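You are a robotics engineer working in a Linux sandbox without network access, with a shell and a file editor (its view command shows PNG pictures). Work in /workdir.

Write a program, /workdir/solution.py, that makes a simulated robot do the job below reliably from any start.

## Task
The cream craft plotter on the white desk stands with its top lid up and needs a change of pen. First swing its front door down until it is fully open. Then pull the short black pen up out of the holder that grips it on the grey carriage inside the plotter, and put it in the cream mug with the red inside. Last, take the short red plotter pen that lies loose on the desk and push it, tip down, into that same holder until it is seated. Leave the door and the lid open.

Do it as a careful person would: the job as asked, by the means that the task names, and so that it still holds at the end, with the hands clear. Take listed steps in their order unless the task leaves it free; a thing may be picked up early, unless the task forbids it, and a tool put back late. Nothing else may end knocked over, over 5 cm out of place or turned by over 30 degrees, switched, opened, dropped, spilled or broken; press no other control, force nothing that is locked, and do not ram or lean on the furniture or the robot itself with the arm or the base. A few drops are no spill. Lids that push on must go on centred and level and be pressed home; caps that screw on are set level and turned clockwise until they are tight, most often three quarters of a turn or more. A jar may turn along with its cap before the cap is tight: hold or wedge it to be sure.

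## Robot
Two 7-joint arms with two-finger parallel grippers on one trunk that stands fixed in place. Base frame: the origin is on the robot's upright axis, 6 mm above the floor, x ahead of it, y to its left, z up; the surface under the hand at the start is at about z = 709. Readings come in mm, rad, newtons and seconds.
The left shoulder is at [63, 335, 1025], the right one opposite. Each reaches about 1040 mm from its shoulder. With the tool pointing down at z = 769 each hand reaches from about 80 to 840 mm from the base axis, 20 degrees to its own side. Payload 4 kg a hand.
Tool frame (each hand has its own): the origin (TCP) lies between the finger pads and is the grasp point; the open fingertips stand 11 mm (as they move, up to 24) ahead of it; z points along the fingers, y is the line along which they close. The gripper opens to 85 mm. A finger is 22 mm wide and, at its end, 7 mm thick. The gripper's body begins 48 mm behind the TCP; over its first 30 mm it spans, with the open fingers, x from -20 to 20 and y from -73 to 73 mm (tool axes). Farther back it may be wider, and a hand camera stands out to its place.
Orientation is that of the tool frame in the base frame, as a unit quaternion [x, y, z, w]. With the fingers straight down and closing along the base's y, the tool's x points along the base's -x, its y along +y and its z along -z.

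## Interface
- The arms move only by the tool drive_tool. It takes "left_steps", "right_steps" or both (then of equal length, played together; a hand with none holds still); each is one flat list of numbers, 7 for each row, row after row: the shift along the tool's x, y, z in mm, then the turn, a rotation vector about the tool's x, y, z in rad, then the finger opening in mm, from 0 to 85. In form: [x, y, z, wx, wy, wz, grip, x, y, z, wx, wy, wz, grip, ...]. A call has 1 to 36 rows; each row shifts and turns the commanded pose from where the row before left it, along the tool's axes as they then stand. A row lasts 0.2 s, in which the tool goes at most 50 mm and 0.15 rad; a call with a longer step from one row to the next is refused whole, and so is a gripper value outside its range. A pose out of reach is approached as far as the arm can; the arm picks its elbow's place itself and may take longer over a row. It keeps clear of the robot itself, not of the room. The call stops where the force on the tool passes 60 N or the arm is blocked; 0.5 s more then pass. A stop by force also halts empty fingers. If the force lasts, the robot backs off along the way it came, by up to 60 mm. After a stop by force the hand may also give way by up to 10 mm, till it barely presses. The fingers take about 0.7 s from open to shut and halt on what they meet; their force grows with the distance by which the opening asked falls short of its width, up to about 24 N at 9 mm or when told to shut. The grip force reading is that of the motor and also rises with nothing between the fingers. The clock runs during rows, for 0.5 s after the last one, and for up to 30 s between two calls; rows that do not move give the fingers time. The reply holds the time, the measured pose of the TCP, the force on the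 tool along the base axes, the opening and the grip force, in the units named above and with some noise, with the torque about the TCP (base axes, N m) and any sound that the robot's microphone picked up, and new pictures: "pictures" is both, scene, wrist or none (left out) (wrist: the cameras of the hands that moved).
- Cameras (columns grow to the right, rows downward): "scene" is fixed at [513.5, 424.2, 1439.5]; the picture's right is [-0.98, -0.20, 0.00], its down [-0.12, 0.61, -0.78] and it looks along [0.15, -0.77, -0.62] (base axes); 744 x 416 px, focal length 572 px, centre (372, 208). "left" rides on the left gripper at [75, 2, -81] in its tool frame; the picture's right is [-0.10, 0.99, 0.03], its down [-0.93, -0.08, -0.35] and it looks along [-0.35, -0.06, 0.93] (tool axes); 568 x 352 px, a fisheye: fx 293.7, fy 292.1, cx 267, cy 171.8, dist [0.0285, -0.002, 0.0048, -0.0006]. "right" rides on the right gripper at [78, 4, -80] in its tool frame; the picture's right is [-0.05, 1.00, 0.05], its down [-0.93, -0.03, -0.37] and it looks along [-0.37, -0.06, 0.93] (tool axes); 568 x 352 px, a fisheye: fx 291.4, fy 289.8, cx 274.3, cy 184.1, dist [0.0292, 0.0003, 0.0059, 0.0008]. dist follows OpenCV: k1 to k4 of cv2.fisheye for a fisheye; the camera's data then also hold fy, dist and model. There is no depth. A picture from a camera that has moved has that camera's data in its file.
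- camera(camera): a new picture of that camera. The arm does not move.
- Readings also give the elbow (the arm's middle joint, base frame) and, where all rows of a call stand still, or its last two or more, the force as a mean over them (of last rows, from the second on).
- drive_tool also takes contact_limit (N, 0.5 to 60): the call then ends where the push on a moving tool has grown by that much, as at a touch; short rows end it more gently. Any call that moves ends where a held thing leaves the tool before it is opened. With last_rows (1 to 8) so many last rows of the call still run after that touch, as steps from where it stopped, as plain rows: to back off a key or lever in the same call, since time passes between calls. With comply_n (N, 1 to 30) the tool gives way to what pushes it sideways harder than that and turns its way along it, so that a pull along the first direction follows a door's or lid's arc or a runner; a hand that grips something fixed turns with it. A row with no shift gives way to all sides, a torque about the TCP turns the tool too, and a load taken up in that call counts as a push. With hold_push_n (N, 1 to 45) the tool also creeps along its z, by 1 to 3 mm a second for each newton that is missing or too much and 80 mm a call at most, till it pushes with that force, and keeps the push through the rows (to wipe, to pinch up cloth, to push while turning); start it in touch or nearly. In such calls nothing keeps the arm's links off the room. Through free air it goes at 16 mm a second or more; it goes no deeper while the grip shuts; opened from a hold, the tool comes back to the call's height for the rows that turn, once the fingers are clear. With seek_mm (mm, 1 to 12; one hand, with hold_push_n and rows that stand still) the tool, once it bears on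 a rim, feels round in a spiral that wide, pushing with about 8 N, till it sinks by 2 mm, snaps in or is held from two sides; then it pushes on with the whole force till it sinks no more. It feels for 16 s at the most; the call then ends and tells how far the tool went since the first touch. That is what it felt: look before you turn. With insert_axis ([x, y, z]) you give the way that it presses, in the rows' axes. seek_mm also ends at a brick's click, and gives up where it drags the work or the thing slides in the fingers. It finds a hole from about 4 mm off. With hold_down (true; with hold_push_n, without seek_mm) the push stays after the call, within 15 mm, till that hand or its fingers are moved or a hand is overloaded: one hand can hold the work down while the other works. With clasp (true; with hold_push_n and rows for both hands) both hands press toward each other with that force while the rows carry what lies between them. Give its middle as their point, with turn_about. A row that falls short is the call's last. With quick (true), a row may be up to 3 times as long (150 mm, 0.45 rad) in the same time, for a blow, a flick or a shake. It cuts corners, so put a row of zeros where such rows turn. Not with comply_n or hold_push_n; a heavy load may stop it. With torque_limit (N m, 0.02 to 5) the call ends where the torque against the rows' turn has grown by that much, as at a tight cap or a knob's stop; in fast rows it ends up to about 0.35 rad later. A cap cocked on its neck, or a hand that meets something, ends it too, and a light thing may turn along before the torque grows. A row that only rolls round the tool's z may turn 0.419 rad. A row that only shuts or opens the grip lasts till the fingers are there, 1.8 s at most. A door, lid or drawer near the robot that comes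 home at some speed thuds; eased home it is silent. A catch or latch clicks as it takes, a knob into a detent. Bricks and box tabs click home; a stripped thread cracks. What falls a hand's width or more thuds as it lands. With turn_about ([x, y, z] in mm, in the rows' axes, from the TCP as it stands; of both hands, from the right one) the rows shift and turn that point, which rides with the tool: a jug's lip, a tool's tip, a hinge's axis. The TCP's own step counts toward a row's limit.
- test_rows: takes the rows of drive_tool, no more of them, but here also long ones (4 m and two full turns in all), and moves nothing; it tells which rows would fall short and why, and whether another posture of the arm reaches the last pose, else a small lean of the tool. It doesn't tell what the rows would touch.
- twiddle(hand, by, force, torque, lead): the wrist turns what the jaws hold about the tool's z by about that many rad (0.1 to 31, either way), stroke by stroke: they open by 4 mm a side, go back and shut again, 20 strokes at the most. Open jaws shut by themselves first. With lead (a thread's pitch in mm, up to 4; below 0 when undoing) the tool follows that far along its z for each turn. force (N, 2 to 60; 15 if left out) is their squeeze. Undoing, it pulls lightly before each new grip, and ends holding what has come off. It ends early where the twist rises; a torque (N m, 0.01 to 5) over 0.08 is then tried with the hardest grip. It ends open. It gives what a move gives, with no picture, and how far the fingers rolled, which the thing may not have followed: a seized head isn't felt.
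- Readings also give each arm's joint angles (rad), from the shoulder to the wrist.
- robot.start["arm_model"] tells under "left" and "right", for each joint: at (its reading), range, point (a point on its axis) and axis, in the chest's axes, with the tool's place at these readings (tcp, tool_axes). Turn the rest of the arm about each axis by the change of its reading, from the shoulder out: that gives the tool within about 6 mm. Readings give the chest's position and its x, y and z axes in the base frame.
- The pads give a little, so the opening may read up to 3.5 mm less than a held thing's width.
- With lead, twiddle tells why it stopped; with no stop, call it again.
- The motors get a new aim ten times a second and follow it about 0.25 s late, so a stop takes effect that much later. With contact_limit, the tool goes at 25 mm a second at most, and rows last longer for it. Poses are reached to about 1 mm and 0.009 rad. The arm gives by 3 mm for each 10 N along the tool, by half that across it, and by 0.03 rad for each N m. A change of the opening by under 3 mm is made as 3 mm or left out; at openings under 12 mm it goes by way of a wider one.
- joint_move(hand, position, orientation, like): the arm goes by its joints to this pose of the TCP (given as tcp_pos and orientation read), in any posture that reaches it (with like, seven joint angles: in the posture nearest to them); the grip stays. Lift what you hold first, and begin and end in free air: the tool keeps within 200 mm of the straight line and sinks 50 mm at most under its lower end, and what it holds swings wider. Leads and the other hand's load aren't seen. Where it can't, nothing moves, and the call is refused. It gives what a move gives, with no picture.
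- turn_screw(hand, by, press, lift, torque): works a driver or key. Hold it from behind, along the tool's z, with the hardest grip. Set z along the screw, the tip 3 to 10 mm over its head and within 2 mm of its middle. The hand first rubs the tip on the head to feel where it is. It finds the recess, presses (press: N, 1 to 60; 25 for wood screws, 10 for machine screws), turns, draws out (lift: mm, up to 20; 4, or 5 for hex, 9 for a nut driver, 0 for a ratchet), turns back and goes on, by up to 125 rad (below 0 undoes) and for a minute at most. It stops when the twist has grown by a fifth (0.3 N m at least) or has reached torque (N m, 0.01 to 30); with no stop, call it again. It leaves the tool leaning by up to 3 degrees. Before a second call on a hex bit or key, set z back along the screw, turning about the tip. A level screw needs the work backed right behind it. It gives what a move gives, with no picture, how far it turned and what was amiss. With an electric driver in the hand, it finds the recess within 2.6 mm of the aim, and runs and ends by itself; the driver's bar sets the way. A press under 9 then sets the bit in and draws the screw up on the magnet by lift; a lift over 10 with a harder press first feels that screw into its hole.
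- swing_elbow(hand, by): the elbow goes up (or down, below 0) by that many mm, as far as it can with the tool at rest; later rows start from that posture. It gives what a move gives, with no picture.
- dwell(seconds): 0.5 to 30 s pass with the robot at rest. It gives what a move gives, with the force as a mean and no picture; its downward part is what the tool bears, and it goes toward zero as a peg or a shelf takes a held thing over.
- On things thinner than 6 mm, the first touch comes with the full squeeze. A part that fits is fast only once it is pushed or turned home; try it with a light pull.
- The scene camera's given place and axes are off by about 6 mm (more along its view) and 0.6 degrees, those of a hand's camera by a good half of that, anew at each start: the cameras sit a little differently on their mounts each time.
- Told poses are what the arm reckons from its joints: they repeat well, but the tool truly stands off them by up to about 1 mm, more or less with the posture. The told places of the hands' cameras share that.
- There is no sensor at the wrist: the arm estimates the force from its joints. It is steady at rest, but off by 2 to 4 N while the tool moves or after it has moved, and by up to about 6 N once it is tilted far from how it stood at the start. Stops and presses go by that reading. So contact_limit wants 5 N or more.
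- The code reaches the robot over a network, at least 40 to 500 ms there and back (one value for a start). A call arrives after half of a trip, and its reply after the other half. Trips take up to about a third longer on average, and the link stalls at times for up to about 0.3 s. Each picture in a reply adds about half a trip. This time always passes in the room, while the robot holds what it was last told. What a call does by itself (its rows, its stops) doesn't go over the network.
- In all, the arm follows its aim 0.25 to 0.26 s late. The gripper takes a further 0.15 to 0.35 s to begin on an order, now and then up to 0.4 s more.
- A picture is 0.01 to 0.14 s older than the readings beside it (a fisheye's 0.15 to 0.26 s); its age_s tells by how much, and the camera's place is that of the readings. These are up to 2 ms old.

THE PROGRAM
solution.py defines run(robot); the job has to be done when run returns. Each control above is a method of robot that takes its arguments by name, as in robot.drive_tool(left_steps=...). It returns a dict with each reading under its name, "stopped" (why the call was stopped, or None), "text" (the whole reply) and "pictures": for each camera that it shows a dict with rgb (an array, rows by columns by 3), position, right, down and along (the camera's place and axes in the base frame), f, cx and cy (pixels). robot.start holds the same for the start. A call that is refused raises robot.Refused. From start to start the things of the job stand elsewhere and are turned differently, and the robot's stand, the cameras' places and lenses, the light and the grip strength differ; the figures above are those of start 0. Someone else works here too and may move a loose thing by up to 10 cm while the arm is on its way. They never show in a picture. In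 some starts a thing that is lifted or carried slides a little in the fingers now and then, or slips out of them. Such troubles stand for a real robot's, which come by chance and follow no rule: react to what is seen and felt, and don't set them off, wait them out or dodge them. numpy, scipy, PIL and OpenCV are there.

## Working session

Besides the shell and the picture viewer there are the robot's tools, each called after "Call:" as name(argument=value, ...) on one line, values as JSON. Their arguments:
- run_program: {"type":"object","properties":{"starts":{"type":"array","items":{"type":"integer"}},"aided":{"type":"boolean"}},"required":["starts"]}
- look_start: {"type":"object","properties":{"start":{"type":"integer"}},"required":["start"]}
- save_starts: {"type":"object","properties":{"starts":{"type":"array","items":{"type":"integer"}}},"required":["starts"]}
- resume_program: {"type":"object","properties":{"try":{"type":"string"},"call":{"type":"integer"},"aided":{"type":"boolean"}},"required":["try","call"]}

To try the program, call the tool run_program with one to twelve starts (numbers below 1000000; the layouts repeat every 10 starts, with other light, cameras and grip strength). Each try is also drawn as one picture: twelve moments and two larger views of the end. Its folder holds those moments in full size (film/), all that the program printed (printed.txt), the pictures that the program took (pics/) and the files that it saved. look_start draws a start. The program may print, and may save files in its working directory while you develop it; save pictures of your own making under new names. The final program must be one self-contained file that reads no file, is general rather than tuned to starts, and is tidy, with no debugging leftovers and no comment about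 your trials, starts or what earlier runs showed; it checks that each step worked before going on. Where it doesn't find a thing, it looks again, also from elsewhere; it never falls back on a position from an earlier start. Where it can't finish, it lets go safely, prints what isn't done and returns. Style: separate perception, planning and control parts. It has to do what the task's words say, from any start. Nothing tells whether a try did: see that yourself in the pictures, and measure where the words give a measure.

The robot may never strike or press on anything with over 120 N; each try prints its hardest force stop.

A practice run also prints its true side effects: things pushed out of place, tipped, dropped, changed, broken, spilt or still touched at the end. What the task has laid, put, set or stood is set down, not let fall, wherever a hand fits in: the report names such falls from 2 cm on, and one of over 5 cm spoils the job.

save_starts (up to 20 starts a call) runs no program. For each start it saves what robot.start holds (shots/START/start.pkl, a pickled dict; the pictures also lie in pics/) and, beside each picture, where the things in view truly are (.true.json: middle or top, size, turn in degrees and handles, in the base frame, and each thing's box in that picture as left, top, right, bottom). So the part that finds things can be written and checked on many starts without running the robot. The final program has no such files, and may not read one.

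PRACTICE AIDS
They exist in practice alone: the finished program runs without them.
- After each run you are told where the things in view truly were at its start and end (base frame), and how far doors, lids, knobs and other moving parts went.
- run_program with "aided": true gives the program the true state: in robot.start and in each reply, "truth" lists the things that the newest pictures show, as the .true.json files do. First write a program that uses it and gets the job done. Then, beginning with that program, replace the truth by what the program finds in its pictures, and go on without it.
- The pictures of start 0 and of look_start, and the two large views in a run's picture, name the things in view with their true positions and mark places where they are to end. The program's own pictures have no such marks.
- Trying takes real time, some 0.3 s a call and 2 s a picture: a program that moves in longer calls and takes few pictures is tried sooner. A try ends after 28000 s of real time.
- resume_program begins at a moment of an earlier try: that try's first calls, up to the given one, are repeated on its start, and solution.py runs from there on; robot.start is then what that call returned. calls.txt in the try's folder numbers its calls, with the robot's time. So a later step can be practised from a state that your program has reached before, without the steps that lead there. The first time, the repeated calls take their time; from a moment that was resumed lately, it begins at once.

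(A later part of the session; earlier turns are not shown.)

```bash
cd /workdir && cat src/p5_job.py
```

```text
# ======================================================================================
# The job: getting about and finding things
# ======================================================================================

PEN_SHADE = 0.035


class Worker:
    """Moves one hand at a time about the workplace, and finds the things in it."""

    def __init__(self, robot):
        self.rig = Rig(robot)
        self.hand, self.scene, self.plan = None, None, None
        self.pen_place = None
        self.plotter_in_doubt = False

    @property
    def arms(self):
        """Both arms, the one at work first."""
        return [hand.arm for hand in sorted(self.rig.hands, key=lambda one: one is not self.hand)]

    def first_able(self, planning, *targets):
        return next(filter(None, (planning(arm, self.scene, *targets) for arm in self.arms)), None)

    def travel(self, goal, hand=None):
        hand = hand or self.hand
        if hand.pose.is_near(goal, 1.0, 0.7 * DEG):
            return
        planner = Planner(hand.arm, self.scene, hand.opening, hand.held)
        for prepare in (hand.raise_elbow, lambda: self.regroup(hand)):
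            prepare()
            for route in itertools.islice(planner.routes(hand.pose, goal), 6):
                if hand.can_follow(route):
                    hand.move(*route)
                    hand.raise_elbow(enough=hand.arm.shoulder[2] + 80)
                    return
        raise Failure(f"there is no clear way for the {hand.name} hand")

    def regroup(self, hand):
        """Lift a hand high over the mat, and let its arm take an easy posture there."""
        start, over_mat = hand.pose, self.scene.mat.frame.world([-80, 0, 280])
        lifted = start.shifted(max(0, over_mat[2] - 80 - start.p[2]) * UP)
        hand.drive(hand.rows([lifted], 15))
        hand.drive(hand.rows([Pose(start.R, over_mat)], 30))
        hand.settle(Pose(aim(yaw_of(over_mat - hand.arm.shoulder), 55 * DEG), over_mat))

    @contextlib.contextmanager
    def leaving_by(self, *poses):
        """Work among things, and go out through these poses however the work ends."""
        try:
            yield
        finally:
            for pose in poses:
                self.hand.move(pose, speed=60)

    def use(self, arm):
        """Work with this arm from now on, with the other one out of its way."""
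        if self.hand is None or self.hand.arm is not arm:
            idle, chosen = sorted(self.rig.hands, key=lambda hand: hand.arm is arm)
            self.travel(idle.arm.rest, idle)
            self.hand = chosen

    def begin(self, plan, purpose):
        """Make the plan's arm ready, and give the plan's poses."""
        if plan is None:
            raise Failure(f"no hand has room to {purpose}")
        self.use(plan.arm)
        if self.hand.mount_error is None:
            self.calibrate()
        self.plan = plan
        return plan.poses

    def bearing(self, spot):
        """The direction from the shoulder to a spot, in degrees against the plotter's."""
        return wrap(yaw_of(spot - self.hand.arm.shoulder) - self.scene.plotter.yaw) / DEG

    def views_of(self, target, angles, freedom=30):
        """Look at a target from each bearing, dip and distance that is in reach."""
        for bearing, dip, distance in angles:
            planner = Planner(self.hand.arm, self.scene, self.hand.opening, self.hand.held)
            plan = plan_look(planner, target, self.scene.plotter.yaw + bearing * DEG, dip * DEG,
                             distance, freedom * DEG)
            if plan:
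                self.travel(plan.poses[0])
                yield self.hand.look()

    @staticmethod
    def first_find(finder, views, least):
        """Take more and more of the views, until the newest ones let the finder succeed."""
        taken = []
        for view in views:
            taken.append(view)
            found = finder(taken[-least:]) if len(taken) >= least else None
            if found is not None:
                return found
        return None

    def overviews(self):
        mat = self.scene.mat.frame
        yield from self.views_of(mat.world([20, 0, 0]), [(0, 62, 340)])
        yield from self.views_of(mat.world([130, -20, 45]), [
            (10, 40, 400), (-15, 20, 370), (-20, 50, 330), (15, 30, 330)])

    def calibrate(self):
        """Find out how the hand's camera sits, in views of the mat, and give those views."""
        def corrected(views):
            self.hand.mount_error = error = mount_error(views)
            return None if error is None else [view.correct(error) for view in views]

        self.hand.set_jaws(WIDE_OPEN)
        return required(self.first_find(corrected, self.overviews(), 3), "the camera's seat")

    def locate_mat(self):
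        mat = find_mat(self.rig.look_round())
        for hand in self.rig.hands:
            hand.unwind()
        mat = mat or find_mat(self.rig.look_round())
        for turn in (0, 35, -35):
            if mat is None:
                for hand in self.rig.hands:
                    hand.move(Pose(aim(turn * DEG, 45 * DEG), hand.arm.rest.p + [100, 0, 0]))
                mat = find_mat(self.rig.look_round())
        return required(mat, "the cutting mat")

    def survey(self):
        """Find the mat, the plotter behind it and the mug."""
        mat = self.locate_mat()
        self.scene = Scene(mat, Plotter.behind(mat))
        door_end = self.scene.plotter.at([0, Plotter.BAY_END, 0])
        self.use(min(self.arms, key=lambda arm: np.linalg.norm(arm.shoulder - door_end)))
        views = self.calibrate()
        self.scene.mat = required(refine_mat(views, mat), "the cutting mat")
        self.scene.plotter = Plotter.behind(self.scene.mat)
        self.locate_plotter(views[1:])
        self.locate_mug()

    def locate_plotter(self, first_views=()):
        """Find the plotter and its door anew; with first views from afar, its size as well."""
        expected = self.scene.plotter
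        views = self.views_of(expected.at([30, 0, 80]), [
            (0, 25, 300), (-20, 35, 330), (20, 30, 330), (-10, 15, 360)])
        self.scene.plotter = required(self.first_find(
            lambda views: find_plotter(views, expected, size_known=not first_views),
            itertools.chain(first_views, views), 3 if first_views else 2), "the plotter")
        self.plotter_in_doubt = False

    def locate_mug(self):
        """Look for the mug where it last stood, and then all over the desk."""
        spots = [self.scene.mat.frame.world([x, y, 98])
                 for x, y in ((-40, -300), (-150, -420), (0, 0), (0, 300))]
        for spot in ([self.scene.mug.mouth] if self.scene.mug else []) + spots:
            bearing = self.bearing(spot)
            views = self.views_of(spot, [(bearing - 10, 35, 330), (bearing + 20, 50, 250)])
            mug = self.first_find(functools.partial(find_mug, centre=spot, reach=300), views, 2)
            if mug:
                self.scene.mug = mug
                return
        raise Failure("the mug wasn't found")

    def inspect_holder(self, ink):
        """Find the holder; give the pen of this colour in it, or None, and the lowest view."""
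        def contents(views):
            holder = find_holder(views, self.scene.plotter)
            if holder is None:
                return None
            self.scene.holder = holder
            return (find_holder_pen(views, self.scene.plotter, holder, ink),
                    min(views, key=lambda view: view.pose.p[2]))

        expected = Pen(self.scene.likely_holder, -UP, self.scene.plotter.scale[1])
        self.begin(self.first_able(plan_push, expected), "reach the holder")
        self.hand.set_jaws(WIDE_OPEN)
        if self.plotter_in_doubt:
            self.locate_plotter()
        views = self.views_of(expected.middle, [
            (-5, 32, 180), (-40, 22, 190), (-10, 10, 170), (-25, 35, 240), (-30, 12, 220)], 24)
        return required(self.first_find(contents, views, 3), "the pen holder")

    def follow_mug(self, view):
        """Keep up with where the mug stands; tell how far it has moved, or None if out of view."""
        expected = self.scene.mug
        seen = find_mug([view], expected.mouth, 160, expected)
        if seen is None:
            self.locate_mug()
            return None
        self.scene.mug = seen
        return seen.mouth - expected.mouth

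    def look_into_mug(self):
        """Tell whether a pen shows in the mug, and give the view of it and its surroundings."""
        for _ in range(3):
            plans = [plan_peek(arm, self.scene) for arm in self.arms]
            peek, = self.begin(plans[0] if plans[0] and plans[0].cost < 2 else cheapest(plans),
                               "look into the mug")
            self.travel(peek)
            self.hand.set_jaws(WIDE_OPEN)
            view = self.hand.look()
            shift = self.follow_mug(view)
            if shift is not None and np.linalg.norm(shift) < 20:
                break
        return pen_shade(view, self.scene.mug, self.scene.mat.frame.p[2]) > PEN_SHADE, view

    def pen_in_view(self, view, ink, spot, reach):
        """The pen that lies within reach of a spot, on the desk or on the plotter's bed or door."""
        plotter, scale = self.scene.plotter, self.scene.plotter.scale[1]
        for raised in (False, True):
            level = plotter.at(raised * Plotter.BED * UP)[2] + Pen.COLLAR * scale
            pen = find_lying_pen(view, ink, np.append(spot[:2], level), reach, scale)
            if pen and plotter.bears(pen.middle) == raised:
                return pen
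        return None

    def locate_pen(self, ink):
        """Look for a lying pen where it last was, and then all over the desk."""
        spots = [self.scene.mat.frame.world([x, y, 0]) for x, y in (
            (-190, -390), (0, -120), (170, -60), (30, -350), (0, 170), (-250, -520))]
        if self.pen_place is not None:
            spots.insert(0, np.append(self.pen_place[:2], self.scene.mat.frame.p[2]))
        for spot in spots:
            plan = self.first_able(plan_overlook, spot)
            if plan:
                overlook, = self.begin(plan, "look for the pen")
                self.travel(overlook)
                self.hand.set_jaws(WIDE_OPEN)
                pen = self.pen_in_view(self.hand.look(), ink, spot, 260)
                if pen:
                    self.pen_place = pen.middle
                    return pen
        raise Failure(f"the {ink.name} pen wasn't found")


# ======================================================================================
# The job: its steps
# ======================================================================================

ATTEMPTS = 8
DOOR_OPEN = 85 * DEG
SEATED_WIDTH = 68.2
SEATED_WITHIN = 2.0
SHUT_GAP = 6.0


class Job(Worker):
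    """The steps of the job. Each starts with empty hands and looks how things stand."""

    def __init__(self, robot):
        super().__init__(robot)
        self.grasped_extent = None

    def open_door(self):
        self.hand.set_jaws(WIDE_OPEN)
        if self.plotter_in_doubt:
            self.locate_plotter()
        for _ in range(3):
            if self.scene.plotter.door_angle < 5 * DEG:
                self.pry_door()
            elif self.scene.plotter.door_angle < DOOR_OPEN:
                self.lower_door()
            self.hand.set_jaws(WIDE_OPEN)
            self.locate_plotter()
            if self.scene.plotter.door_angle >= DOOR_OPEN:
                return
        raise Failure("the door doesn't come down")

    def pry_door(self):
        above, begun, turned, pulled, lifted = self.begin(
            cheapest(plan_pry(arm, self.scene) for arm in self.arms), "open the door")
        self.hand.set_jaws(AROUND_DOOR)
        self.travel(above)
        if self.hand.feel(begun, force=9):
            raise Failure("the fingers didn't get round the door")
        self.hand.set_jaws(ON_DOOR)
        self.hand.move(turned, speed=3)
        self.hand.set_jaws(AROUND_DOOR)
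        self.hand.feel(pulled, force=9)
        self.hand.move(self.hand.pose.shifted(lifted.p - pulled.p), speed=80)

    def lower_door(self):
        above, *arc = self.begin(self.first_able(plan_sweep), "lower the door")
        self.hand.set_jaws(0.0)
        self.travel(above)
        self.hand.feel(*arc, force=12)
        self.hand.move(self.hand.pose.shifted(70 * UP), speed=80)

    def pull_out(self, pen):
        back, lifted, before, on = self.begin(
            plan_taking(self.arms, self.scene, pen, plan_lowering), "pull the pen out")
        self.hand.set_jaws(AROUND_PEN)
        self.travel(before)
        if self.hand.feel(on, force=8, speed=25):
            raise Failure("the fingers didn't get round the pen")
        self.hand.grasp(pen)
        try:
            self.hand.move(lifted, speed=30)
        except Failure:
            self.hand.release()
            raise
        self.hand.move(back, speed=100)

    def pick_up(self, ink, delivery):
        """Take a lying pen, making sure of its place twice on the way down."""
        pen = self.locate_pen(ink)
        high, low, on = self.begin(plan_taking(self.arms, self.scene, pen, delivery),
                                   f"pick up the {ink.name} pen")
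        correction = level_pose(0, 0, 0, 0)
        for go, pose in ((self.travel, high), (self.hand.move, low)):
            go(correction @ pose)
            seen = self.pen_in_view(self.hand.look(), replace(ink, least_match=0.4), pen.middle, 70)
            if not seen or np.linalg.norm([seen.middle - pen.middle, seen.tip - pen.tip]) > 20:
                raise Failure(f"the {ink.name} pen is no longer where it was")
            correction = seen.lying_frame @ pen.lying_frame.inverse()
            self.hand.set_jaws(AROUND_PEN)
        on = correction @ on
        self.hand.feel(on.shifted(15 * UP), on.shifted(-4 * UP), force=6, speed=10)
        if self.hand.pose.p[2] > on.p[2] + 6:
            raise Failure("something is in the fingers' way")
        self.hand.move(self.hand.pose.shifted(0.5 * UP), speed=20)
        self.hand.grasp(seen)
        self.grasped_extent = red_extent(self.hand.look(), self.hand.pen)
        self.hand.move(on.shifted(60 * UP), speed=60)

    def lay_down(self, plan):
        above, down = self.begin(plan, "lay the pen down")
        self.travel(above)
        with self.leaving_by(above):
            self.hand.feel(down.shifted(-2 * UP), force=6, speed=15)
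            self.hand.move(self.hand.pose.shifted(0.5 * UP), speed=20)
            self.pen_place = self.hand.pen.middle
            self.hand.release()

    def bring(self, ink, delivery):
        """Get the pen into a hand that can make the delivery, if need be by way of the mat."""
        for _ in range(3):
            if not self.hand.held:
                self.pick_up(ink, delivery)
            arm, held = self.hand.arm, self.hand.held
            plan = delivery(arm, self.scene, held)
            if plan:
                return self.begin(plan, "deliver the pen")
            self.lay_down(plan_relay(arm, self.arms, self.scene, held, delivery))
        raise Failure(f"no hand gets a good grip on the {ink.name} pen")

    def stow_black_pen(self):
        pen, _ = self.inspect_holder(BLACK)
        if pen:
            self.pull_out(pen)
        elif self.look_into_mug()[0]:
            return
        if not any(self.set_in_mug() for _ in range(4)):
            raise Failure("the pen doesn't get into the mug")
        shows, view = self.look_into_mug()
        stray = None if shows else self.pen_in_view(view, BLACK, self.scene.mug.mouth, 200)
        if stray:
            raise Slip(stray.middle)

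    def set_in_mug(self):
        """Let go of the black pen only if it is down in the mug; tell whether it was."""
        sighting, *poses = self.bring(BLACK, plan_lowering)
        self.travel(sighting)
        shift = self.follow_mug(self.hand.look())
        if shift is None or np.linalg.norm(shift) > 8:
            return False
        above, inside = (pose.shifted(shift) for pose in poses)
        self.hand.move(above)
        with self.leaving_by(above):
            self.hand.feel(inside, force=6, speed=25)
            if (self.hand.pose.is_near(inside, 12, 5 * DEG)
                    and mug_stands(self.hand.look(), self.scene.mug)):
                self.hand.release()
        return self.hand.held is None

    def insert_red_pen(self):
        """Let go of the red pen only if it has gone down far enough, with its tip out of sight."""
        before, over, deep = self.bring(RED, plan_insertion)
        self.travel(before)
        with self.leaving_by(over, before):
            self.hand.move(over, speed=60)
            extent = red_extent(self.hand.look(), self.hand.pen)
            if abs(extent - self.grasped_extent).max() > 7:
                raise Failure("the red pen has shifted in the fingers")
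            self.hand.press(deep.p[2], force=22)
            rear, tip = red_extent(self.hand.look(), self.hand.pen)
            short = self.hand.pose.p[2] - deep.p[2] + extent[0] - rear
            if short > 12 or tip - rear > 2 * self.hand.held.half_length - 5:
                raise Failure("the red pen didn't go into the holder")
            self.hand.release()

    def measure_seat(self):
        """The red pen in the holder, its height over its seat and the gap under its collar."""
        pen, view = self.inspect_holder(RED)
        required(pen, "the red pen in the holder")
        return pen, pen.middle[2] - self.scene.holder[2], collar_gap(view, pen)

    def push_down(self, pen, then_up):
        """Push the standing pen as deep as it goes and draw it up by so much; give its place."""
        before, on, lowest = self.begin(self.first_able(plan_push, pen), "push the pen")
        self.hand.set_jaws(AROUND_PEN)
        self.travel(before)
        with self.leaving_by(before):
            if self.hand.feel(on, force=8, speed=25):
                raise Failure("the fingers didn't get round the pen")
            self.hand.grasp(pen)
            try:
                self.hand.press(lowest.p[2], force=28)
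                self.hand.feel(self.hand.pose.shifted(then_up * UP), force=8, speed=10)
                return self.hand.pen
            finally:
                self.hand.release()

    def pinch_home(self):
        """Squeeze the pen and its holder together; tell whether they came as close as they can.

        The holder may sink on its slide before the pen is seated, until the tip stands on the
        bed. Then it is first drawn up by the pen, so that a finger fits under it.
        """
        pen, rise, gap = self.measure_seat()
        if gap > SHUT_GAP and gap - rise > 3:
            pen = self.push_down(pen, Plotter.HOLDER_TRAVEL)
        elif rise > 10:
            pen = self.push_down(pen, 0.0)
        plan = self.first_able(plan_pinch, pen)
        if plan is None:
            return False
        before, on = self.begin(plan, "press the pen home")
        self.hand.set_jaws(WIDE_OPEN)
        self.travel(before)
        with self.leaving_by(before):
            if self.hand.feel(on, force=8):
                return False
            self.hand.set_jaws(SEATED_WIDTH * pen.scale - 13)
            width = self.hand.opening
            self.hand.set_jaws(WIDE_OPEN)
        return abs(width - SEATED_WIDTH * pen.scale) < SEATED_WITHIN

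    def seat_red_pen(self):
        if not self.inspect_holder(RED)[0]:
            self.insert_red_pen()
        if not (self.pinch_home() or self.pinch_home()):
            self.push_down(self.measure_seat()[0], 0.0)
        _, rise, gap = self.measure_seat()
        if rise > SEATED_WITHIN or gap > SHUT_GAP:
            raise Failure("the red pen still stands proud of its holder")

    def withdraw(self):
        if self.hand:
            self.travel(self.hand.arm.rest)

    def note(self, failure):
        print(f"Trouble: {failure}.")
        self.plotter_in_doubt = True
        if isinstance(failure, Slip):
            self.pen_place = failure.place
        elif self.plan:
            self.scene.failed_poses += (self.plan.poses[-1],)

    def recover(self):
        """Get the hand at work empty and into free air; as a last resort it unloads right there."""
        hand = self.hand
        for last_resort in (False, False, True) if hand else ():
            try:
                if hand.held and last_resort:
                    height = hand.pose.p[2] - self.scene.mat.frame.p[2]
                    self.lay_down(Plan(0.0, hand.arm, [hand.pose, hand.pose.shifted(-height * UP)]))
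                elif hand.held:
                    self.lay_down(plan_laying(hand.arm, self.scene, hand.held, hand.arm))
                self.regroup(hand)
                return
            except Failure as failure:
                self.note(failure)

    def attempt(self, step):
        """Try a step until it works; tell whether it did."""
        self.pen_place = None
        for _ in range(ATTEMPTS):
            try:
                step()
                return True
            except Failure as failure:
                self.note(failure)
            self.recover()
        return False


def run(robot):
    job = Job(robot)
    steps = [(job.survey, "finding the plotter and the mug"),
             (job.open_door, "opening the door"),
             (job.stow_black_pen, "putting the black pen in the mug"),
             (job.seat_red_pen, "seating the red pen in the holder")]
    undone = [name for _, name in itertools.dropwhile(lambda one: job.attempt(one[0]), steps)]
    job.attempt(job.withdraw)
    print(f"Not done: {', '.join(undone)}." if undone else "The pen is changed.")
```

```bash
cd /workdir && cat dev/t_stands.py dev/hooks.py dev/common.py dev/sm.py dev/lg.sh
```

```text
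exec(open('/workdir/dev/common.py').read())
A,S0,v=state('023_start37',150); T=v.T; P0=S0.plotter
red0=np.array([501,-255,712.2])
def stand(x,y,yaw):
    base=P0.frame@level_pose(x,y,-P0.frame.p[2],-yaw*DEG); M=base.inverse()
    return M,Scene(replace(S0.mat,frame=M@S0.mat.frame),replace(P0,frame=M@P0.frame),M.world(S0.holder),Mug(M.world(S0.mug.mouth),S0.mug.radius))
nm=lambda r:'LR'[A.index(r.arm)] if r else '?'
def one(a):
    x,y,yaw=a; M,So=stand(x,y,yaw); P=So.plotter; S=replace(So,plotter=replace(P,door_angle=0.)); o=[]
    o.append('rest'+''.join('.' if Planner(a,S,85).gaps(a.rest).min()>20 else '!' for a in A))
    o.append('pry '+nm(cheapest(plan_pry(a,S) for a in A)))
    if FULL:
        pen=Pen(So.holder,-UP,P.scale[1])
        for nme,p,dl in [('blk',pen,plan_lowering)]+[('red',Pen(M.world(red0),aim(P.yaw+sg*90*DEG,Pen.LYING_DIP)[:,2],1.),plan_insertion) for sg in (1,-1)]:
            s=''
            for k in range(3):
                r=plan_taking(A,So,p,dl); s+=nm(r)
                if not r: break
                h=p.carried(r.poses[-1].inverse())
                if dl(r.arm,So,h): break
                p=h.carried(plan_relay(r.arm,A,So,h,dl).poses[-1])
            else: s+='?'
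            o.append(nme+' '+s)
        o.append('push '+''.join(nm(plan_push(a,So,pen)).replace('?','') for a in A)+' pinch '+''.join(nm(plan_pinch(a,So,Pen(So.holder+7*UP,-UP,1.))).replace('?','') for a in A))
        o.append('sweep '+nm(cheapest(plan_sweep(a,replace(So,plotter=replace(P,door_angle=.7))) for a in A)))
    return '%5d %4d %3d '%a+' '.join(o)
if __name__=='__main__' and len(sys.argv)>1:
    FULL=sys.argv[1]=='full'
    import multiprocessing as mp
    G=list(itertools.product((-790,-900),(-130,130,400),(-45,-22,0,22,45,68,90)))
    R=mp.get_context('fork').Pool(2).map(one,G)
    print(('\n' if FULL else ' |').join(R))


# ---- dev hooks ----
import pickle as _pk, sys as _sys, time as _time
np.set_printoptions(precision=1, suppress=True, linewidth=170)
_HELD = [0]; _SEEN = []; TRUTH = {}; PENS = []; TAG = ['x']; _N = [0]; _LOG = []
def _log(*a):
    if not _LOG: _LOG.append(open('log.txt', 'w'))
    print(*a, file=_LOG[0], flush=True)
def _note(r):
    for t in r.get('truth') or []:
        o = TRUTH.get(t['name'])
        if t['name'] == 'plotter pen' and not _HELD[0] and all(np.linalg.norm(np.subtract(t['centre'], c)) > 12 for c in _SEEN): _log('   PEN AT', t['centre'], t['tilt'])
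        if t['name'] == 'plotter pen': _SEEN.append(t['centre'])
        if o and 'centre' in t and np.linalg.norm(np.subtract(t['centre'], o['centre'])) > 4: _log('   MOVED', t['name'], o['centre'], t['centre'])
    PENS[:] = [t for t in r.get('truth') or [] if t['name'] == 'plotter pen'] or PENS
    for t in r.get('truth') or []:
        TRUTH[t['name'] + (('_up' if t['tilt'] < 30 else '_flat') if t['name'] == 'plotter pen' else '')] = t
_KNOWN = ('time_s','tcp_pos','orientation','contact_force','ft_torque','opening','grip_force','joint angles','elbow','chest position','chest axes','mean force')
_call = Rig.call
def _logged(self, control, **kw):
    if not _N[0]:
        _N[0] = 1; _note(self.robot.start); _pk.dump(dict(self.robot.start), open('start.pkl', 'wb'))
    _HELD[0] = any(h.held for h in self.hands)
    r = _call(self, control, **kw); _note(r); s = self.readings
    f = _sys._getframe(1); names = []; job = None
    while f is not None and f.f_code.co_name != 'run':
        if f.f_code.co_name not in ('drive', 'look', '<listcomp>', '<genexpr>', 'views_of', 'first_find', 'overviews', 'leaving_by', '__exit__', 'attempt', '<lambda>'): names.append(f.f_code.co_name)
        if isinstance(f.f_locals.get('self'), Worker): job = f.f_locals['self']
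        f = f.f_back
    sc = job and job.scene
    if control == 'camera':
        c = kw['camera']; h = [h for h in self.hands if h.name == c]
        tag = TAG[0] if TAG[0] != 'x' else (names + ['run'])[0].replace('_', '')
        held = h and h[0].held and (h[0].held.middle, h[0].held.direction, h[0].held.scale)
        _pk.dump({'pic': r['pictures'][c], 'cam': c, 'state': {k: v for k, v in s.items() if k not in ('pictures', 'arm_model', 'truth')}, 'T': dict(TRUTH), 'pens': list(PENS), 'err': h[0].mount_error if h else None, 'held': held,
                  'scene': sc and (sc.mat.params, sc.plotter.params, sc.holder, sc.mug and (sc.mug.mouth, sc.mug.radius))}, open(f'v{_N[0]:03d}_{tag}.pkl', 'wb'))
        _log(f'#{_N[0]} pic {c} {tag}')
    elif control != 'test_rows':
        h = kw.get('hand') or ('left' if 'left_steps' in kw else 'right' if 'right_steps' in kw else job.hand.name)
        extra = [l for l in r['text'].split('\n') if 'joints allow' not in l and l.split(':')[0].replace('left_', '').replace('right_', '') not in _KNOWN]
        p = np.array(s[h+'_tcp_pos']); p = sc.plotter.frame.local(p) if sc else p
        hd = [x for x in self.hands if x.name == h][0]; tp = [t for t in r.get('truth') or [] if t['name'] == 'plotter pen']
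        if hd.held and tp:
            t = min(tp, key=lambda t: np.linalg.norm(t['centre'] - hd.pen.middle))
            extra.append(f"held off {hd.pose.local(t['centre']) - hd.held.middle} tilt {t['tilt']} vs {np.arccos(-0.99999*hd.pen.direction[2]) / DEG:.0f}")
        _log(f"#{_N[0]} t={s['time_s']:.0f} {h[0]} {'<'.join(names[:3])} p={p} F={np.round(s[h+'_contact_force']).astype(int)} o={s[h+'_opening']} ez={s[h+'_elbow'][2]:.0f} q={' '.join('%.1f' % q for q in s[h+'_joint angles'])}", *['!! ' + e for e in extra])
    elif 'every row' not in r['text']:
        _log(f'#{_N[0]} test', r['text'][:300])
    _N[0] += 1
    return r
Rig.call = _logged
_fit0 = fit; _Q = []
def fit(*a, **k):
    r = _fit0(*a, **k); _Q.append(round(r[1], 2)); return r
def _spy(name):
    g = globals(); f = g[name]
    def w(*a, **k):
        n = len(_Q); t = _time.process_time(); r = f(*a, **k)
        d = r.params if hasattr(r, 'params') else r
        if isinstance(r, Plotter): d = f'{r.frame.p} yaw {r.yaw/DEG:.1f} scale {100*r.scale} door {r.door_angle/DEG:.1f}'
        if isinstance(r, Pen): d = f'{r.middle} dir {100*r.direction} s {r.scale:.3f}'
        if isinstance(r, Plan): d = f'cost {r.cost:.1f} arm y {r.arm.shoulder[1]:.0f}'
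        _log('   ', name, d, _Q[n:], '%.1fs' % (_time.process_time() - t)); return r
    g[name] = w
for _n in [n for n in list(globals()) if n.startswith('find_')] + ['refine_mat', 'mount_error', 'plan_taking', 'mug_stands', 'pen_shade', 'red_extent', 'collar_gap', 'plan_pinch']: _spy(_n)
import sys,pickle,json,glob,time,os
for _f in sorted(glob.glob('/workdir/src/p*.py')): exec(compile(open(_f).read(),_f,'exec'))
np.set_printoptions(precision=2, suppress=True, linewidth=170)
def name(t):
    n=t['name']
    return n+('_up' if t['tilt']<30 else '_flat') if n=='plotter pen' else n
def shot(s):
    st=pickle.load(open(f'/workdir/shots/{s}/start.pkl','rb')); T={}
    for f in glob.glob(f'/workdir/shots/{s}/pics/*.true.json'):
        for t in json.load(open(f))['things']: T[name(t)]=t
    V={c:View(p,*(() if c=='scene' else (Pose(Rotation.from_quat(st[c+'_orientation']).as_matrix(),np.array(st[c+'_tcp_pos'])),st[c+'_opening']))) for c,p in st['pictures'].items()}
    return st,V,T
SHOTS=sorted(int(os.path.basename(d)) for d in glob.glob('/workdir/shots/*'))
def draw(view,sets,k=2,crop=None,gamma=0.75):
    im=cv2.resize((255*(np.clip(view.rgb[:,:,::-1],0,255)/255.)**gamma).astype(np.uint8),None,fx=k,fy=k,interpolation=cv2.INTER_CUBIC)
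    for pts,col in zip(sets,[(0,255,255),(255,0,255),(255,255,0),(0,255,0)]*5):
        for u in view.project(pts): cv2.circle(im,(int(((u[0]+.5)*k-.5)*16),int(((u[1]+.5)*k-.5)*16)),12,col,-1,cv2.LINE_AA,4)
    if crop is not None:
        if len(crop)==3:
            c=view.project(crop[0]); w,h=crop[1:]; x=int(np.clip(c[0]-w/2,0,view.rgb.shape[1]-w)); y=int(np.clip(c[1]-h/2,0,view.rgb.shape[0]-h)); crop=(x,y,x+w,y+h)
        im=im[int(crop[1]*k):int(crop[1]*k)+int((crop[3]-crop[1])*k),int(crop[0]*k):int(crop[0]*k)+int((crop[2]-crop[0])*k)]
    return im
def sheet(ims,cols,f='/workdir/dev/o.png'):
    h=max(i.shape[0] for i in ims); w=max(i.shape[1] for i in ims)
    ims=[cv2.copyMakeBorder(i,0,h-i.shape[0],0,w-i.shape[1],cv2.BORDER_CONSTANT) for i in ims]
    while len(ims)%cols: ims.append(ims[0]*0)
    cv2.imwrite(f,np.vstack([np.hstack(ims[i:i+cols]) for i in range(0,len(ims),cols)]))
def load(f,err=None):
    d=pickle.load(open(f,'rb')); c=d['cam']; s=d['state']
    v=View(d['pic']) if c=='scene' else View(d['pic'],Pose(Rotation.from_quat(s[c+'_orientation']).as_matrix(),np.array(s[c+'_tcp_pos'])),s[c+'_opening'])
    if err is None: err=d.get('err')
    if err is not None and c!='scene': v.correct(err)
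    v.T=d['T']; v.d=d; v.cam=c; v.file=f; return v
def loads(run,tag,err=None): return [load(f,err) for f in sorted(glob.glob(f'{run}/v*_{tag}.pkl'))]
def start_views(run):
    st=pickle.load(open(run+'/start.pkl','rb'))
    return [View(p,*(() if c=='scene' else (Pose(Rotation.from_quat(st[c+'_orientation']).as_matrix(),np.array(st[c+'_tcp_pos'])),st[c+'_opening']))) for c,p in st['pictures'].items()]
def runs(pat): return sorted(glob.glob('/workdir/runs/'+pat),key=lambda r:(r.split('_start')[0],int(r.split('start')[-1].split('_')[0])))
CAL=pickle.load(open('/workdir/dev/cal.pkl','rb'))
def cal_of(run):
    for k,v in CAL.items():
        if os.path.basename(k)==os.path.basename(run): return v
def plane(v,o,ex,ey,xr,yr,k=6,grid=10,gamma=0.7):
    x,y=np.meshgrid(np.arange(xr[0],xr[1],1/k),np.arange(yr[1],yr[0],-1/k))
    uv=v.project(o+x[...,None]*ex+y[...,None]*ey).astype(np.float32)
    im=cv2.remap(v.d['pic']['rgb'],uv,None,cv2.INTER_CUBIC)[:,:,::-1]
    im=np.ascontiguousarray((255*(im/255.)**gamma).astype(np.uint8))
    for gx in range(int(np.ceil(xr[0]/grid))*grid,xr[1],grid):
        cv2.putText(im,str(gx),(int((gx-xr[0])*k)-6,12),0,0.4,(255,0,0))
        for gy in range(int(np.ceil(yr[0]/grid))*grid,yr[1],grid):
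            cv2.circle(im,(int((gx-xr[0])*k),int((yr[1]-gy)*k)),1,(255,0,0),-1)
            cv2.putText(im,str(gy),(0,int((yr[1]-gy)*k)+4),0,0.4,(255,0,0))
    return im
def true_frame(run):
    T=loads(run,'plotter')[0].T; D=T['plotter front door']; C=T['craft plotter']
    return level_pose(*D['centre'][:2],C['foot_top_z'][0],yaw_of(np.cross(-unit(D['axis']),UP))), C['size'][0]/510
def selfcal(run):
    V=loads(run,'*')
    for c in ('left','right'):
        W=[v for v in V if v.cam==c]
        if W:
            e=mount_error([v for v in W if v.opening>84][(2 if c=='left' and '007' in run else 0):][:4])
            for v in W: v.correct(e)
    return lambda tag:[v for v in V if v.file.endswith('_'+tag+'.pkl')]
_fit=fit; FITS=[]
def fit(*a,**k):
    r=_fit(*a,**k); FITS.append(r); return r
def state(run,n):
    """arms, scene, view of the newest picture up to call n"""
    run='/workdir/runs/'+run; st=pickle.load(open(run+'/start.pkl','rb'))
    class F: start=st
    rig=Rig(F); f=[f for f in sorted(glob.glob(run+'/v*.pkl')) if int(f.split('/')[-1][1:4])<=n][-1]
    v=load(f); m,p,H,mug=v.d['scene']
    return [h.arm for h in rig.hands],Scene(Mat(level_pose(*m[:4]),*m[4:]),Plotter.of(p),H,mug and Mug(*mug)),v
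def why(arm,S,opening,pose,held=None,below=3):
    p=Planner(arm,S,opening,held); a=arm.posture(pose)
    return 'strain %.2f (%d,%d,%d)'%(arm.strain(pose),a[0],a[1]/DEG,a[2]/DEG),{k:round(float(g),1) for k,g in zip(p.obstacles,p.gaps(pose)) if g<below}
import sys,re,glob,pickle,numpy as np
for r in sorted(glob.glob('/workdir/runs/'+sys.argv[1]+'*'),key=lambda r:int(r.split('start')[-1])):
    L=open(r+'/log.txt').read()
    off=[np.abs(np.array(m.split(),float)).max() for m in re.findall(r'held off \[([^\]]*)\]',L)]
    sc=float(re.findall(r'scale \[ *[\d.]+ +([\d.]+)',L)[-1])/100
    pin=[round(float(o)-68.2*sc,1) for o in re.findall(r'set_jaws<pinch\S* .*? o=([\d.]+)',L) if float(o)<80]
    H=re.findall(r'find_holder \[(.*?)\]',L); P=re.findall(r'find_holder_pen \[(.*?)\]',L)
    rise=round(float(P[-1].split()[2])-float(H[-1].split()[2]),1) if P else None
    q=lambda n:min([float(x) for x in re.findall(n+r' [^N].*\[([\d.]+)\] [\d.]+s',L)] or [9])
    print(r.split('/')[-1],'off',max(off or [0]),'pinch',pin,'rise',rise,'gap',re.findall(r'collar_gap ([\d.]+)',L),'shade',[round(float(x),3) for x in re.findall(r'pen_shade (\S+)',L)],
      'door',re.findall(r'door ([-\d.]+) \[',L),'q',q('find_plotter'),q('find_holder'),q('find_holder_pen'),'regr',L.count('settle<'),[m for m in re.findall(r'MOVED (.*)',L) if not re.match('plotter front|plotter pen holder|pen holder',m)][:3])
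#!/bin/bash
# lg.sh run from to : compact log
awk -v a=$2 -v b=$3 '/^#/{n=substr($1,2)+0} n>=a && n<=b' /workdir/runs/$1/log.txt | sed -e 's/ q=[-0-9. ]*/ /' -e 's/  */ /g' -e 's/\[ /[/g' -e 's/ \]/]/g' | cut -c1-${4:-220}
```

```bash
cd /workdir && cat src/p1_vision.py
```

```text
# ======================================================================================
# Perception: cameras and outline fitting
# ======================================================================================


class View:
    """One picture with its camera's pose and lens; tool and opening are those of its hand."""

    def __init__(self, picture, tool=None, opening=None):
        u, _, vt = np.linalg.svd(np.column_stack([picture[k] for k in ("right", "down", "along")]))
        self.told = self.pose = Pose(u @ vt, np.array(picture["position"], float))
        self.tool, self.opening = tool, opening
        self.rgb = cv2.GaussianBlur(np.asarray(picture["rgb"], np.float32), (0, 0), 0.7)
        self.focal = np.array([picture["f"], picture.get("fy", picture["f"])], float)
        self.centre = np.array([picture["cx"], picture["cy"]], float)
        self.angles = np.linspace(0, 1.45, 1500)
        if picture.get("model") == "fisheye":
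            self.radii = self.angles * np.polyval([*picture["dist"][::-1], 1], self.angles**2)
        else:
            self.radii = np.tan(self.angles)
        self.channels = {}

    def correct(self, error):
        """Allow for the mount's error: a shift and a rotation vector in the camera's axes."""
        self.pose = self.told @ Pose(rotation(error[3:]), error[:3])
        return self

    def project(self, points):
        q = self.pose.local(points)
        off_axis = np.hypot(q[..., 0], q[..., 1]) + 1e-9
        radius = np.interp(np.arctan2(off_axis, q[..., 2]), self.angles, self.radii)
        return q[..., :2] * (radius / off_axis)[..., None] * self.focal + self.centre

    def shows(self, pixels, margin=2):
        size = np.array(self.rgb.shape[1::-1])
        return np.all((pixels >= margin) & (pixels <= size - 1 - margin), axis=-1)

    def sample(self, channel, pixels):
        """A channel's values at pixels, an array of rows by columns by 2."""
        if channel not in self.channels:
            self.channels[channel] = channel(self.rgb).astype(np.float32)
        return cv2.remap(self.channels[channel], pixels.astype(np.float32), None,
                         cv2.INTER_LINEAR, borderMode=cv2.BORDER_REPLICATE)


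def greenness(rgb):
    """High on the blue-green of the cutting mat, low on greys, cream and yellow-green."""
    r, g, b = np.moveaxis(rgb, -1, 0)
    return np.minimum(np.minimum(g - r, 3 * (b - r) + 0.2 * g), 6 * (g - b) + 0.3 * g) / (g + 15)


def redness(rgb):
    """High on pure red, low on pink, orange, brown and everything pale."""
    r, g, b = np.moveaxis(rgb, -1, 0)
    return (r - np.maximum(g, b)) / (r + 20)


def red_excess(rgb):
    return (rgb[..., 0] - rgb[..., 1:].mean(-1)) / 150


def lightness(rgb):
    return np.sqrt(rgb.mean(-1) / 40)


def brightness(rgb):
    """Like lightness, but strong colours count as bright."""
    return np.sqrt(rgb.max(-1) / 40)


def vividness(rgb):
    """Low on black alone, and high on a colour even where it lies in deep shadow."""
    return np.sqrt((rgb.max(-1) + 1.5 * np.ptp(rgb, axis=-1)) / 40)


def paleness(rgb):
    """High on white and cream, low on black and on strong colours."""
    return np.sqrt(rgb.min(-1) / 40)


class Cone:
    """The directions in which an eye sees a convex solid.

    A solid of two vertices is a lone edge, with its inside on the right as seen.
    """

    def __init__(self, eye, solid):
        self.eye = eye
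        rays = unit(solid - eye)
        flat = rays @ axes(rays.mean(0), np.array([0.61, 0.7, 0.37]))
        flat = flat[:, :2] / np.maximum(flat[:, 2:], 0.02)
        self.first = cv2.convexHull((1000 * flat).astype(np.float32), returnPoints=False)[:, 0]
        self.second = np.roll(self.first, -1)
        if len(solid) == 2:
            self.first, self.second = np.array([[0], [1]])
        sides = np.cross(rays[self.second], rays[self.first])
        self.spans = np.arctan2(np.linalg.norm(sides, axis=1),
                                np.sum(rays[self.first] * rays[self.second], axis=1))
        self.outward = unit(sides)

    def covers(self, points, margin=0.0):
        inside = np.all(unit(points - self.eye) @ self.outward.T < margin, axis=-1)
        return inside & (len(self.outward) > 1)


def in_sight(view, points, hiders=(), margin=0.012):
    """Which points the view shows, clear of its own fingers and of the hiding solids."""
    hiders = list(hiders)
    if view.tool is not None:
        hiders += [view.tool.world(solid) for solid in finger_solids(view.opening)]
    seen = view.shows(view.project(points))
    for solid in hiders:
        seen &= ~Cone(view.pose.p, solid).covers(points, margin)
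    return seen


@dataclass
class Model:
    """A thing as a union of convex solids that depends on some parameters, and its look."""
    solids: object        # parameters -> list of vertex arrays
    channel: object       # rgb -> the values in which the thing stands out
    contrast: float       # the least step at its outline, below 0 if it is the darker side
    hiders: tuple = ()    # solids that may stand before it
    spacing: float = 3.0  # pixels between the points of its outline


class Outline:
    """Points along the outline of a model in one view, tied to the model's vertices."""

    def __init__(self, view, model, params):
        self.view, self.model = view, model
        solids = model.solids(params)
        vertices = np.vstack(solids)
        cones = [Cone(view.pose.p, solid) for solid in solids]
        parts, base = [], 0
        for solid, cone in zip(solids, cones):
            ends = np.cumsum(cone.spans)
            at = np.arange(0.001, ends[-1], model.spacing / view.focal[0])
            side = np.searchsorted(ends, at)
            share = (ends[side] - at) / (cone.spans[side] + 1e-12)
            mix = np.zeros((len(at), len(vertices)))
            mix[np.arange(len(at)), base + cone.first[side]] = share
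            mix[np.arange(len(at)), base + cone.second[side]] = 1 - share
            outer = np.ones(len(at), bool)
            for other in cones:
                if other is not cone:
                    outer &= ~other.covers(mix @ vertices, 0.004)
            parts.append((mix[outer], cone.outward[side][outer]))
            base += len(solid)
        mix, outward = (np.vstack(column) for column in zip(*parts))
        points = mix @ vertices
        seen = in_sight(view, points, model.hiders)
        self.mix, self.points = mix[seen], points[seen]
        self.normals = unit(view.project(self.points + outward[seen]) - view.project(self.points))
        self.share_in_sight = seen.sum() / max(len(seen), 1)

    def agreement(self, shifts, width):
        """For each shift of the model, the mean step across its outline, from -1 to 1."""
        pixels = self.view.project(self.points + shifts[:, None])
        inside, outside = (self.view.sample(self.model.channel, pixels + side * self.normals)
                           for side in (-width, width))
        step = np.tanh((inside - outside) / (4 * self.model.contrast))
        return np.mean(step * self.view.shows(pixels), axis=1)

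    def snap(self, reach, shift):
        """Find the best edge within reach pixels of each shifted point, and how far to trust it."""
        blur = max(0.7, reach / 8)
        offsets = np.arange(-reach - 3, reach + 3.1, 0.5)
        pixels = self.view.project(self.points) + shift
        across = pixels[:, None] + offsets[:, None] * self.normals[:, None]
        along = (self.normals[:, ::-1] * [1, -1])[:, None]
        profile = np.mean([self.view.sample(self.model.channel, across + k * along)
                           for k in (-1, 0, 1)], axis=0)
        profile = cv2.GaussianBlur(profile, (0, 1), 2 * blur)
        step = -np.gradient(profile, 0.5, axis=1) * (2.5 + 2 * blur) / self.model.contrast
        peak = (step >= np.roll(step, 1, 1)) & (step > np.roll(step, -1, 1))
        nearness = np.exp(-((offsets / reach) ** 2)) * (abs(offsets) <= reach)
        merit = np.sqrt(np.maximum(step, 0)) * peak * nearness
        rows, best = np.arange(len(step)), np.clip(merit.argmax(1), 1, len(offsets) - 2)
        low, top, high = (step[rows, best + k] for k in (-1, 0, 1))
        fine = np.clip((high - low) / (2 * (2 * top - low - high) + 1e-9), -1, 1)
        self.edges = pixels + (offsets[best] + 0.5 * fine)[:, None] * self.normals
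        self.trust = np.clip(top / 2, 0, 1) * (merit[rows, best] > 0)

    def misses(self, vertices, shift):
        pixels = self.view.project(self.mix @ vertices) + shift
        return np.sum((pixels - self.edges) * self.normals, axis=1)


def outlines(views, model, params):
    found = [Outline(view, model, params) for view in views]
    return [outline for outline in found if len(outline.points) > 4]


def search(views, model, params, shifts, width):
    """How well the model's outline agrees with the views, for each of the shifts."""
    scores = [outline.agreement(shifts, width) for outline in outlines(views, model, params)]
    return np.sum(scores, axis=0) / len(views) + np.zeros(len(shifts))


def fit(views, model, guess, spread, reaches, prior=None, play=1.5):
    """Move the parameters until the model's outline lies on the edges in the views.

    The spread tells how far each parameter may be from its prior value, which is the guess
    unless given. Edges are sought within each of the reaches in turn, in pixels. Also fitted
    are the halo that blur puts round a thing, and a shift of each view by about play pixels,
    since an arm stands a little off its told pose.
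    Returns the parameters and the share of the outline that lies on an edge.
    """
    count = len(guess)
    prior = np.append(guess if prior is None else prior, np.zeros(1 + 2 * len(views)))
    spread = np.maximum([*spread, 1.0, *[play] * 2 * len(views)], 1e-6)
    scaled = (np.append(guess, prior[count:]) - prior) / spread

    def unpacked(x):
        params, halo, shifts = np.split(prior + x * spread, [count, count + 1])
        return params, halo, dict(zip(views, shifts.reshape(-1, 2)))

    def misses(x):
        params, halo, shifts = unpacked(x)
        vertices = np.vstack(model.solids(params))
        return halo + np.concatenate([one.misses(vertices, shifts[one.view]) for one in found])

    def residuals(x):
        miss = misses(x) / (reach / 4)
        return np.concatenate([trust * np.sign(miss) * np.sqrt(np.log1p(miss**2)), 2 * x])

    for reach in reaches:
        params, _, shifts = unpacked(scaled)
        found = outlines(views, model, params)
        if not found:
            return np.array(guess, float), 0.0
        for outline in found:
            outline.snap(reach, shifts[outline.view])
        trust = np.concatenate([outline.trust for outline in found])
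        scaled = least_squares(residuals, scaled, method="lm", max_nfev=15 * len(scaled)).x
    on_edge = (abs(misses(scaled)) < 1.5) & (trust >= 0.5)
    return unpacked(scaled)[0], float(on_edge.mean())


def lattice(xs, ys, zs, step):
    """Points that fill the given ranges."""
    return box(*[np.arange(low, high + step / 2, step) for low, high in (xs, ys, zs)])


def level_grid(centre, reach, step):
    """A level square of points round a centre, as rows by columns by 3."""
    x, y = np.meshgrid(*[np.arange(-reach, reach + step / 2, step)] * 2)
    return np.stack([x, y, np.zeros_like(x)], axis=-1) + centre


def patches(mask, least):
    """The connected parts of a mask that have at least so many cells, largest first."""
    count, labels, stats, _ = cv2.connectedComponentsWithStats(mask.astype(np.uint8))
    order = sorted(range(1, count), key=lambda i: -stats[i, cv2.CC_STAT_AREA])
    return [labels == i for i in order if stats[i, cv2.CC_STAT_AREA] >= least]


def mount_error(views):
    """How a hand's camera truly sits, from where its views show the pads of its open fingers."""
    mounts = [view.tool.inverse() @ view.told for view in views]
    mount = Pose(Rotation.from_matrix([one.R for one in mounts]).mean().as_matrix(),
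                 np.mean([one.p for one in mounts], axis=0))
    own = [copy.copy(view) for view in views]
    for view in own:
        view.pose, view.tool = mount, None
    opening = np.mean([view.opening for view in views])
    y, z = knuckle(opening)
    pad = np.vstack([box((-10.8, 10.8), (y - 7.2, y - 5.6), (z + 7.2, z + 41.5)),
                     box((-7.8, 7.8), (y - 7.2, y - 5.6), [z + 44.5])])

    def seeming_pads(error):
        move = mount @ Pose(rotation(error[3:]), error[:3]).inverse() @ mount.inverse()
        return [move.world(pad * [1, side, 1]) for side in (1, -1)]

    model = Model(seeming_pads, brightness, -0.05, tuple(finger_solids(opening)[4:]))
    shifts = lattice((-10, 10), (-10, 10), (-10, 10), 1.0)
    shift = shifts[search(own, model, np.zeros(6), -shifts @ mount.R.T, 2).argmax()]
    error, on_edge = fit(own, model, np.append(shift, np.zeros(3)), [3.5] * 3 + [0.006] * 3,
                         reaches=(4, 3, 2, 2), prior=np.zeros(6), play=0.0)
    return error if on_edge > 0.5 else None
```

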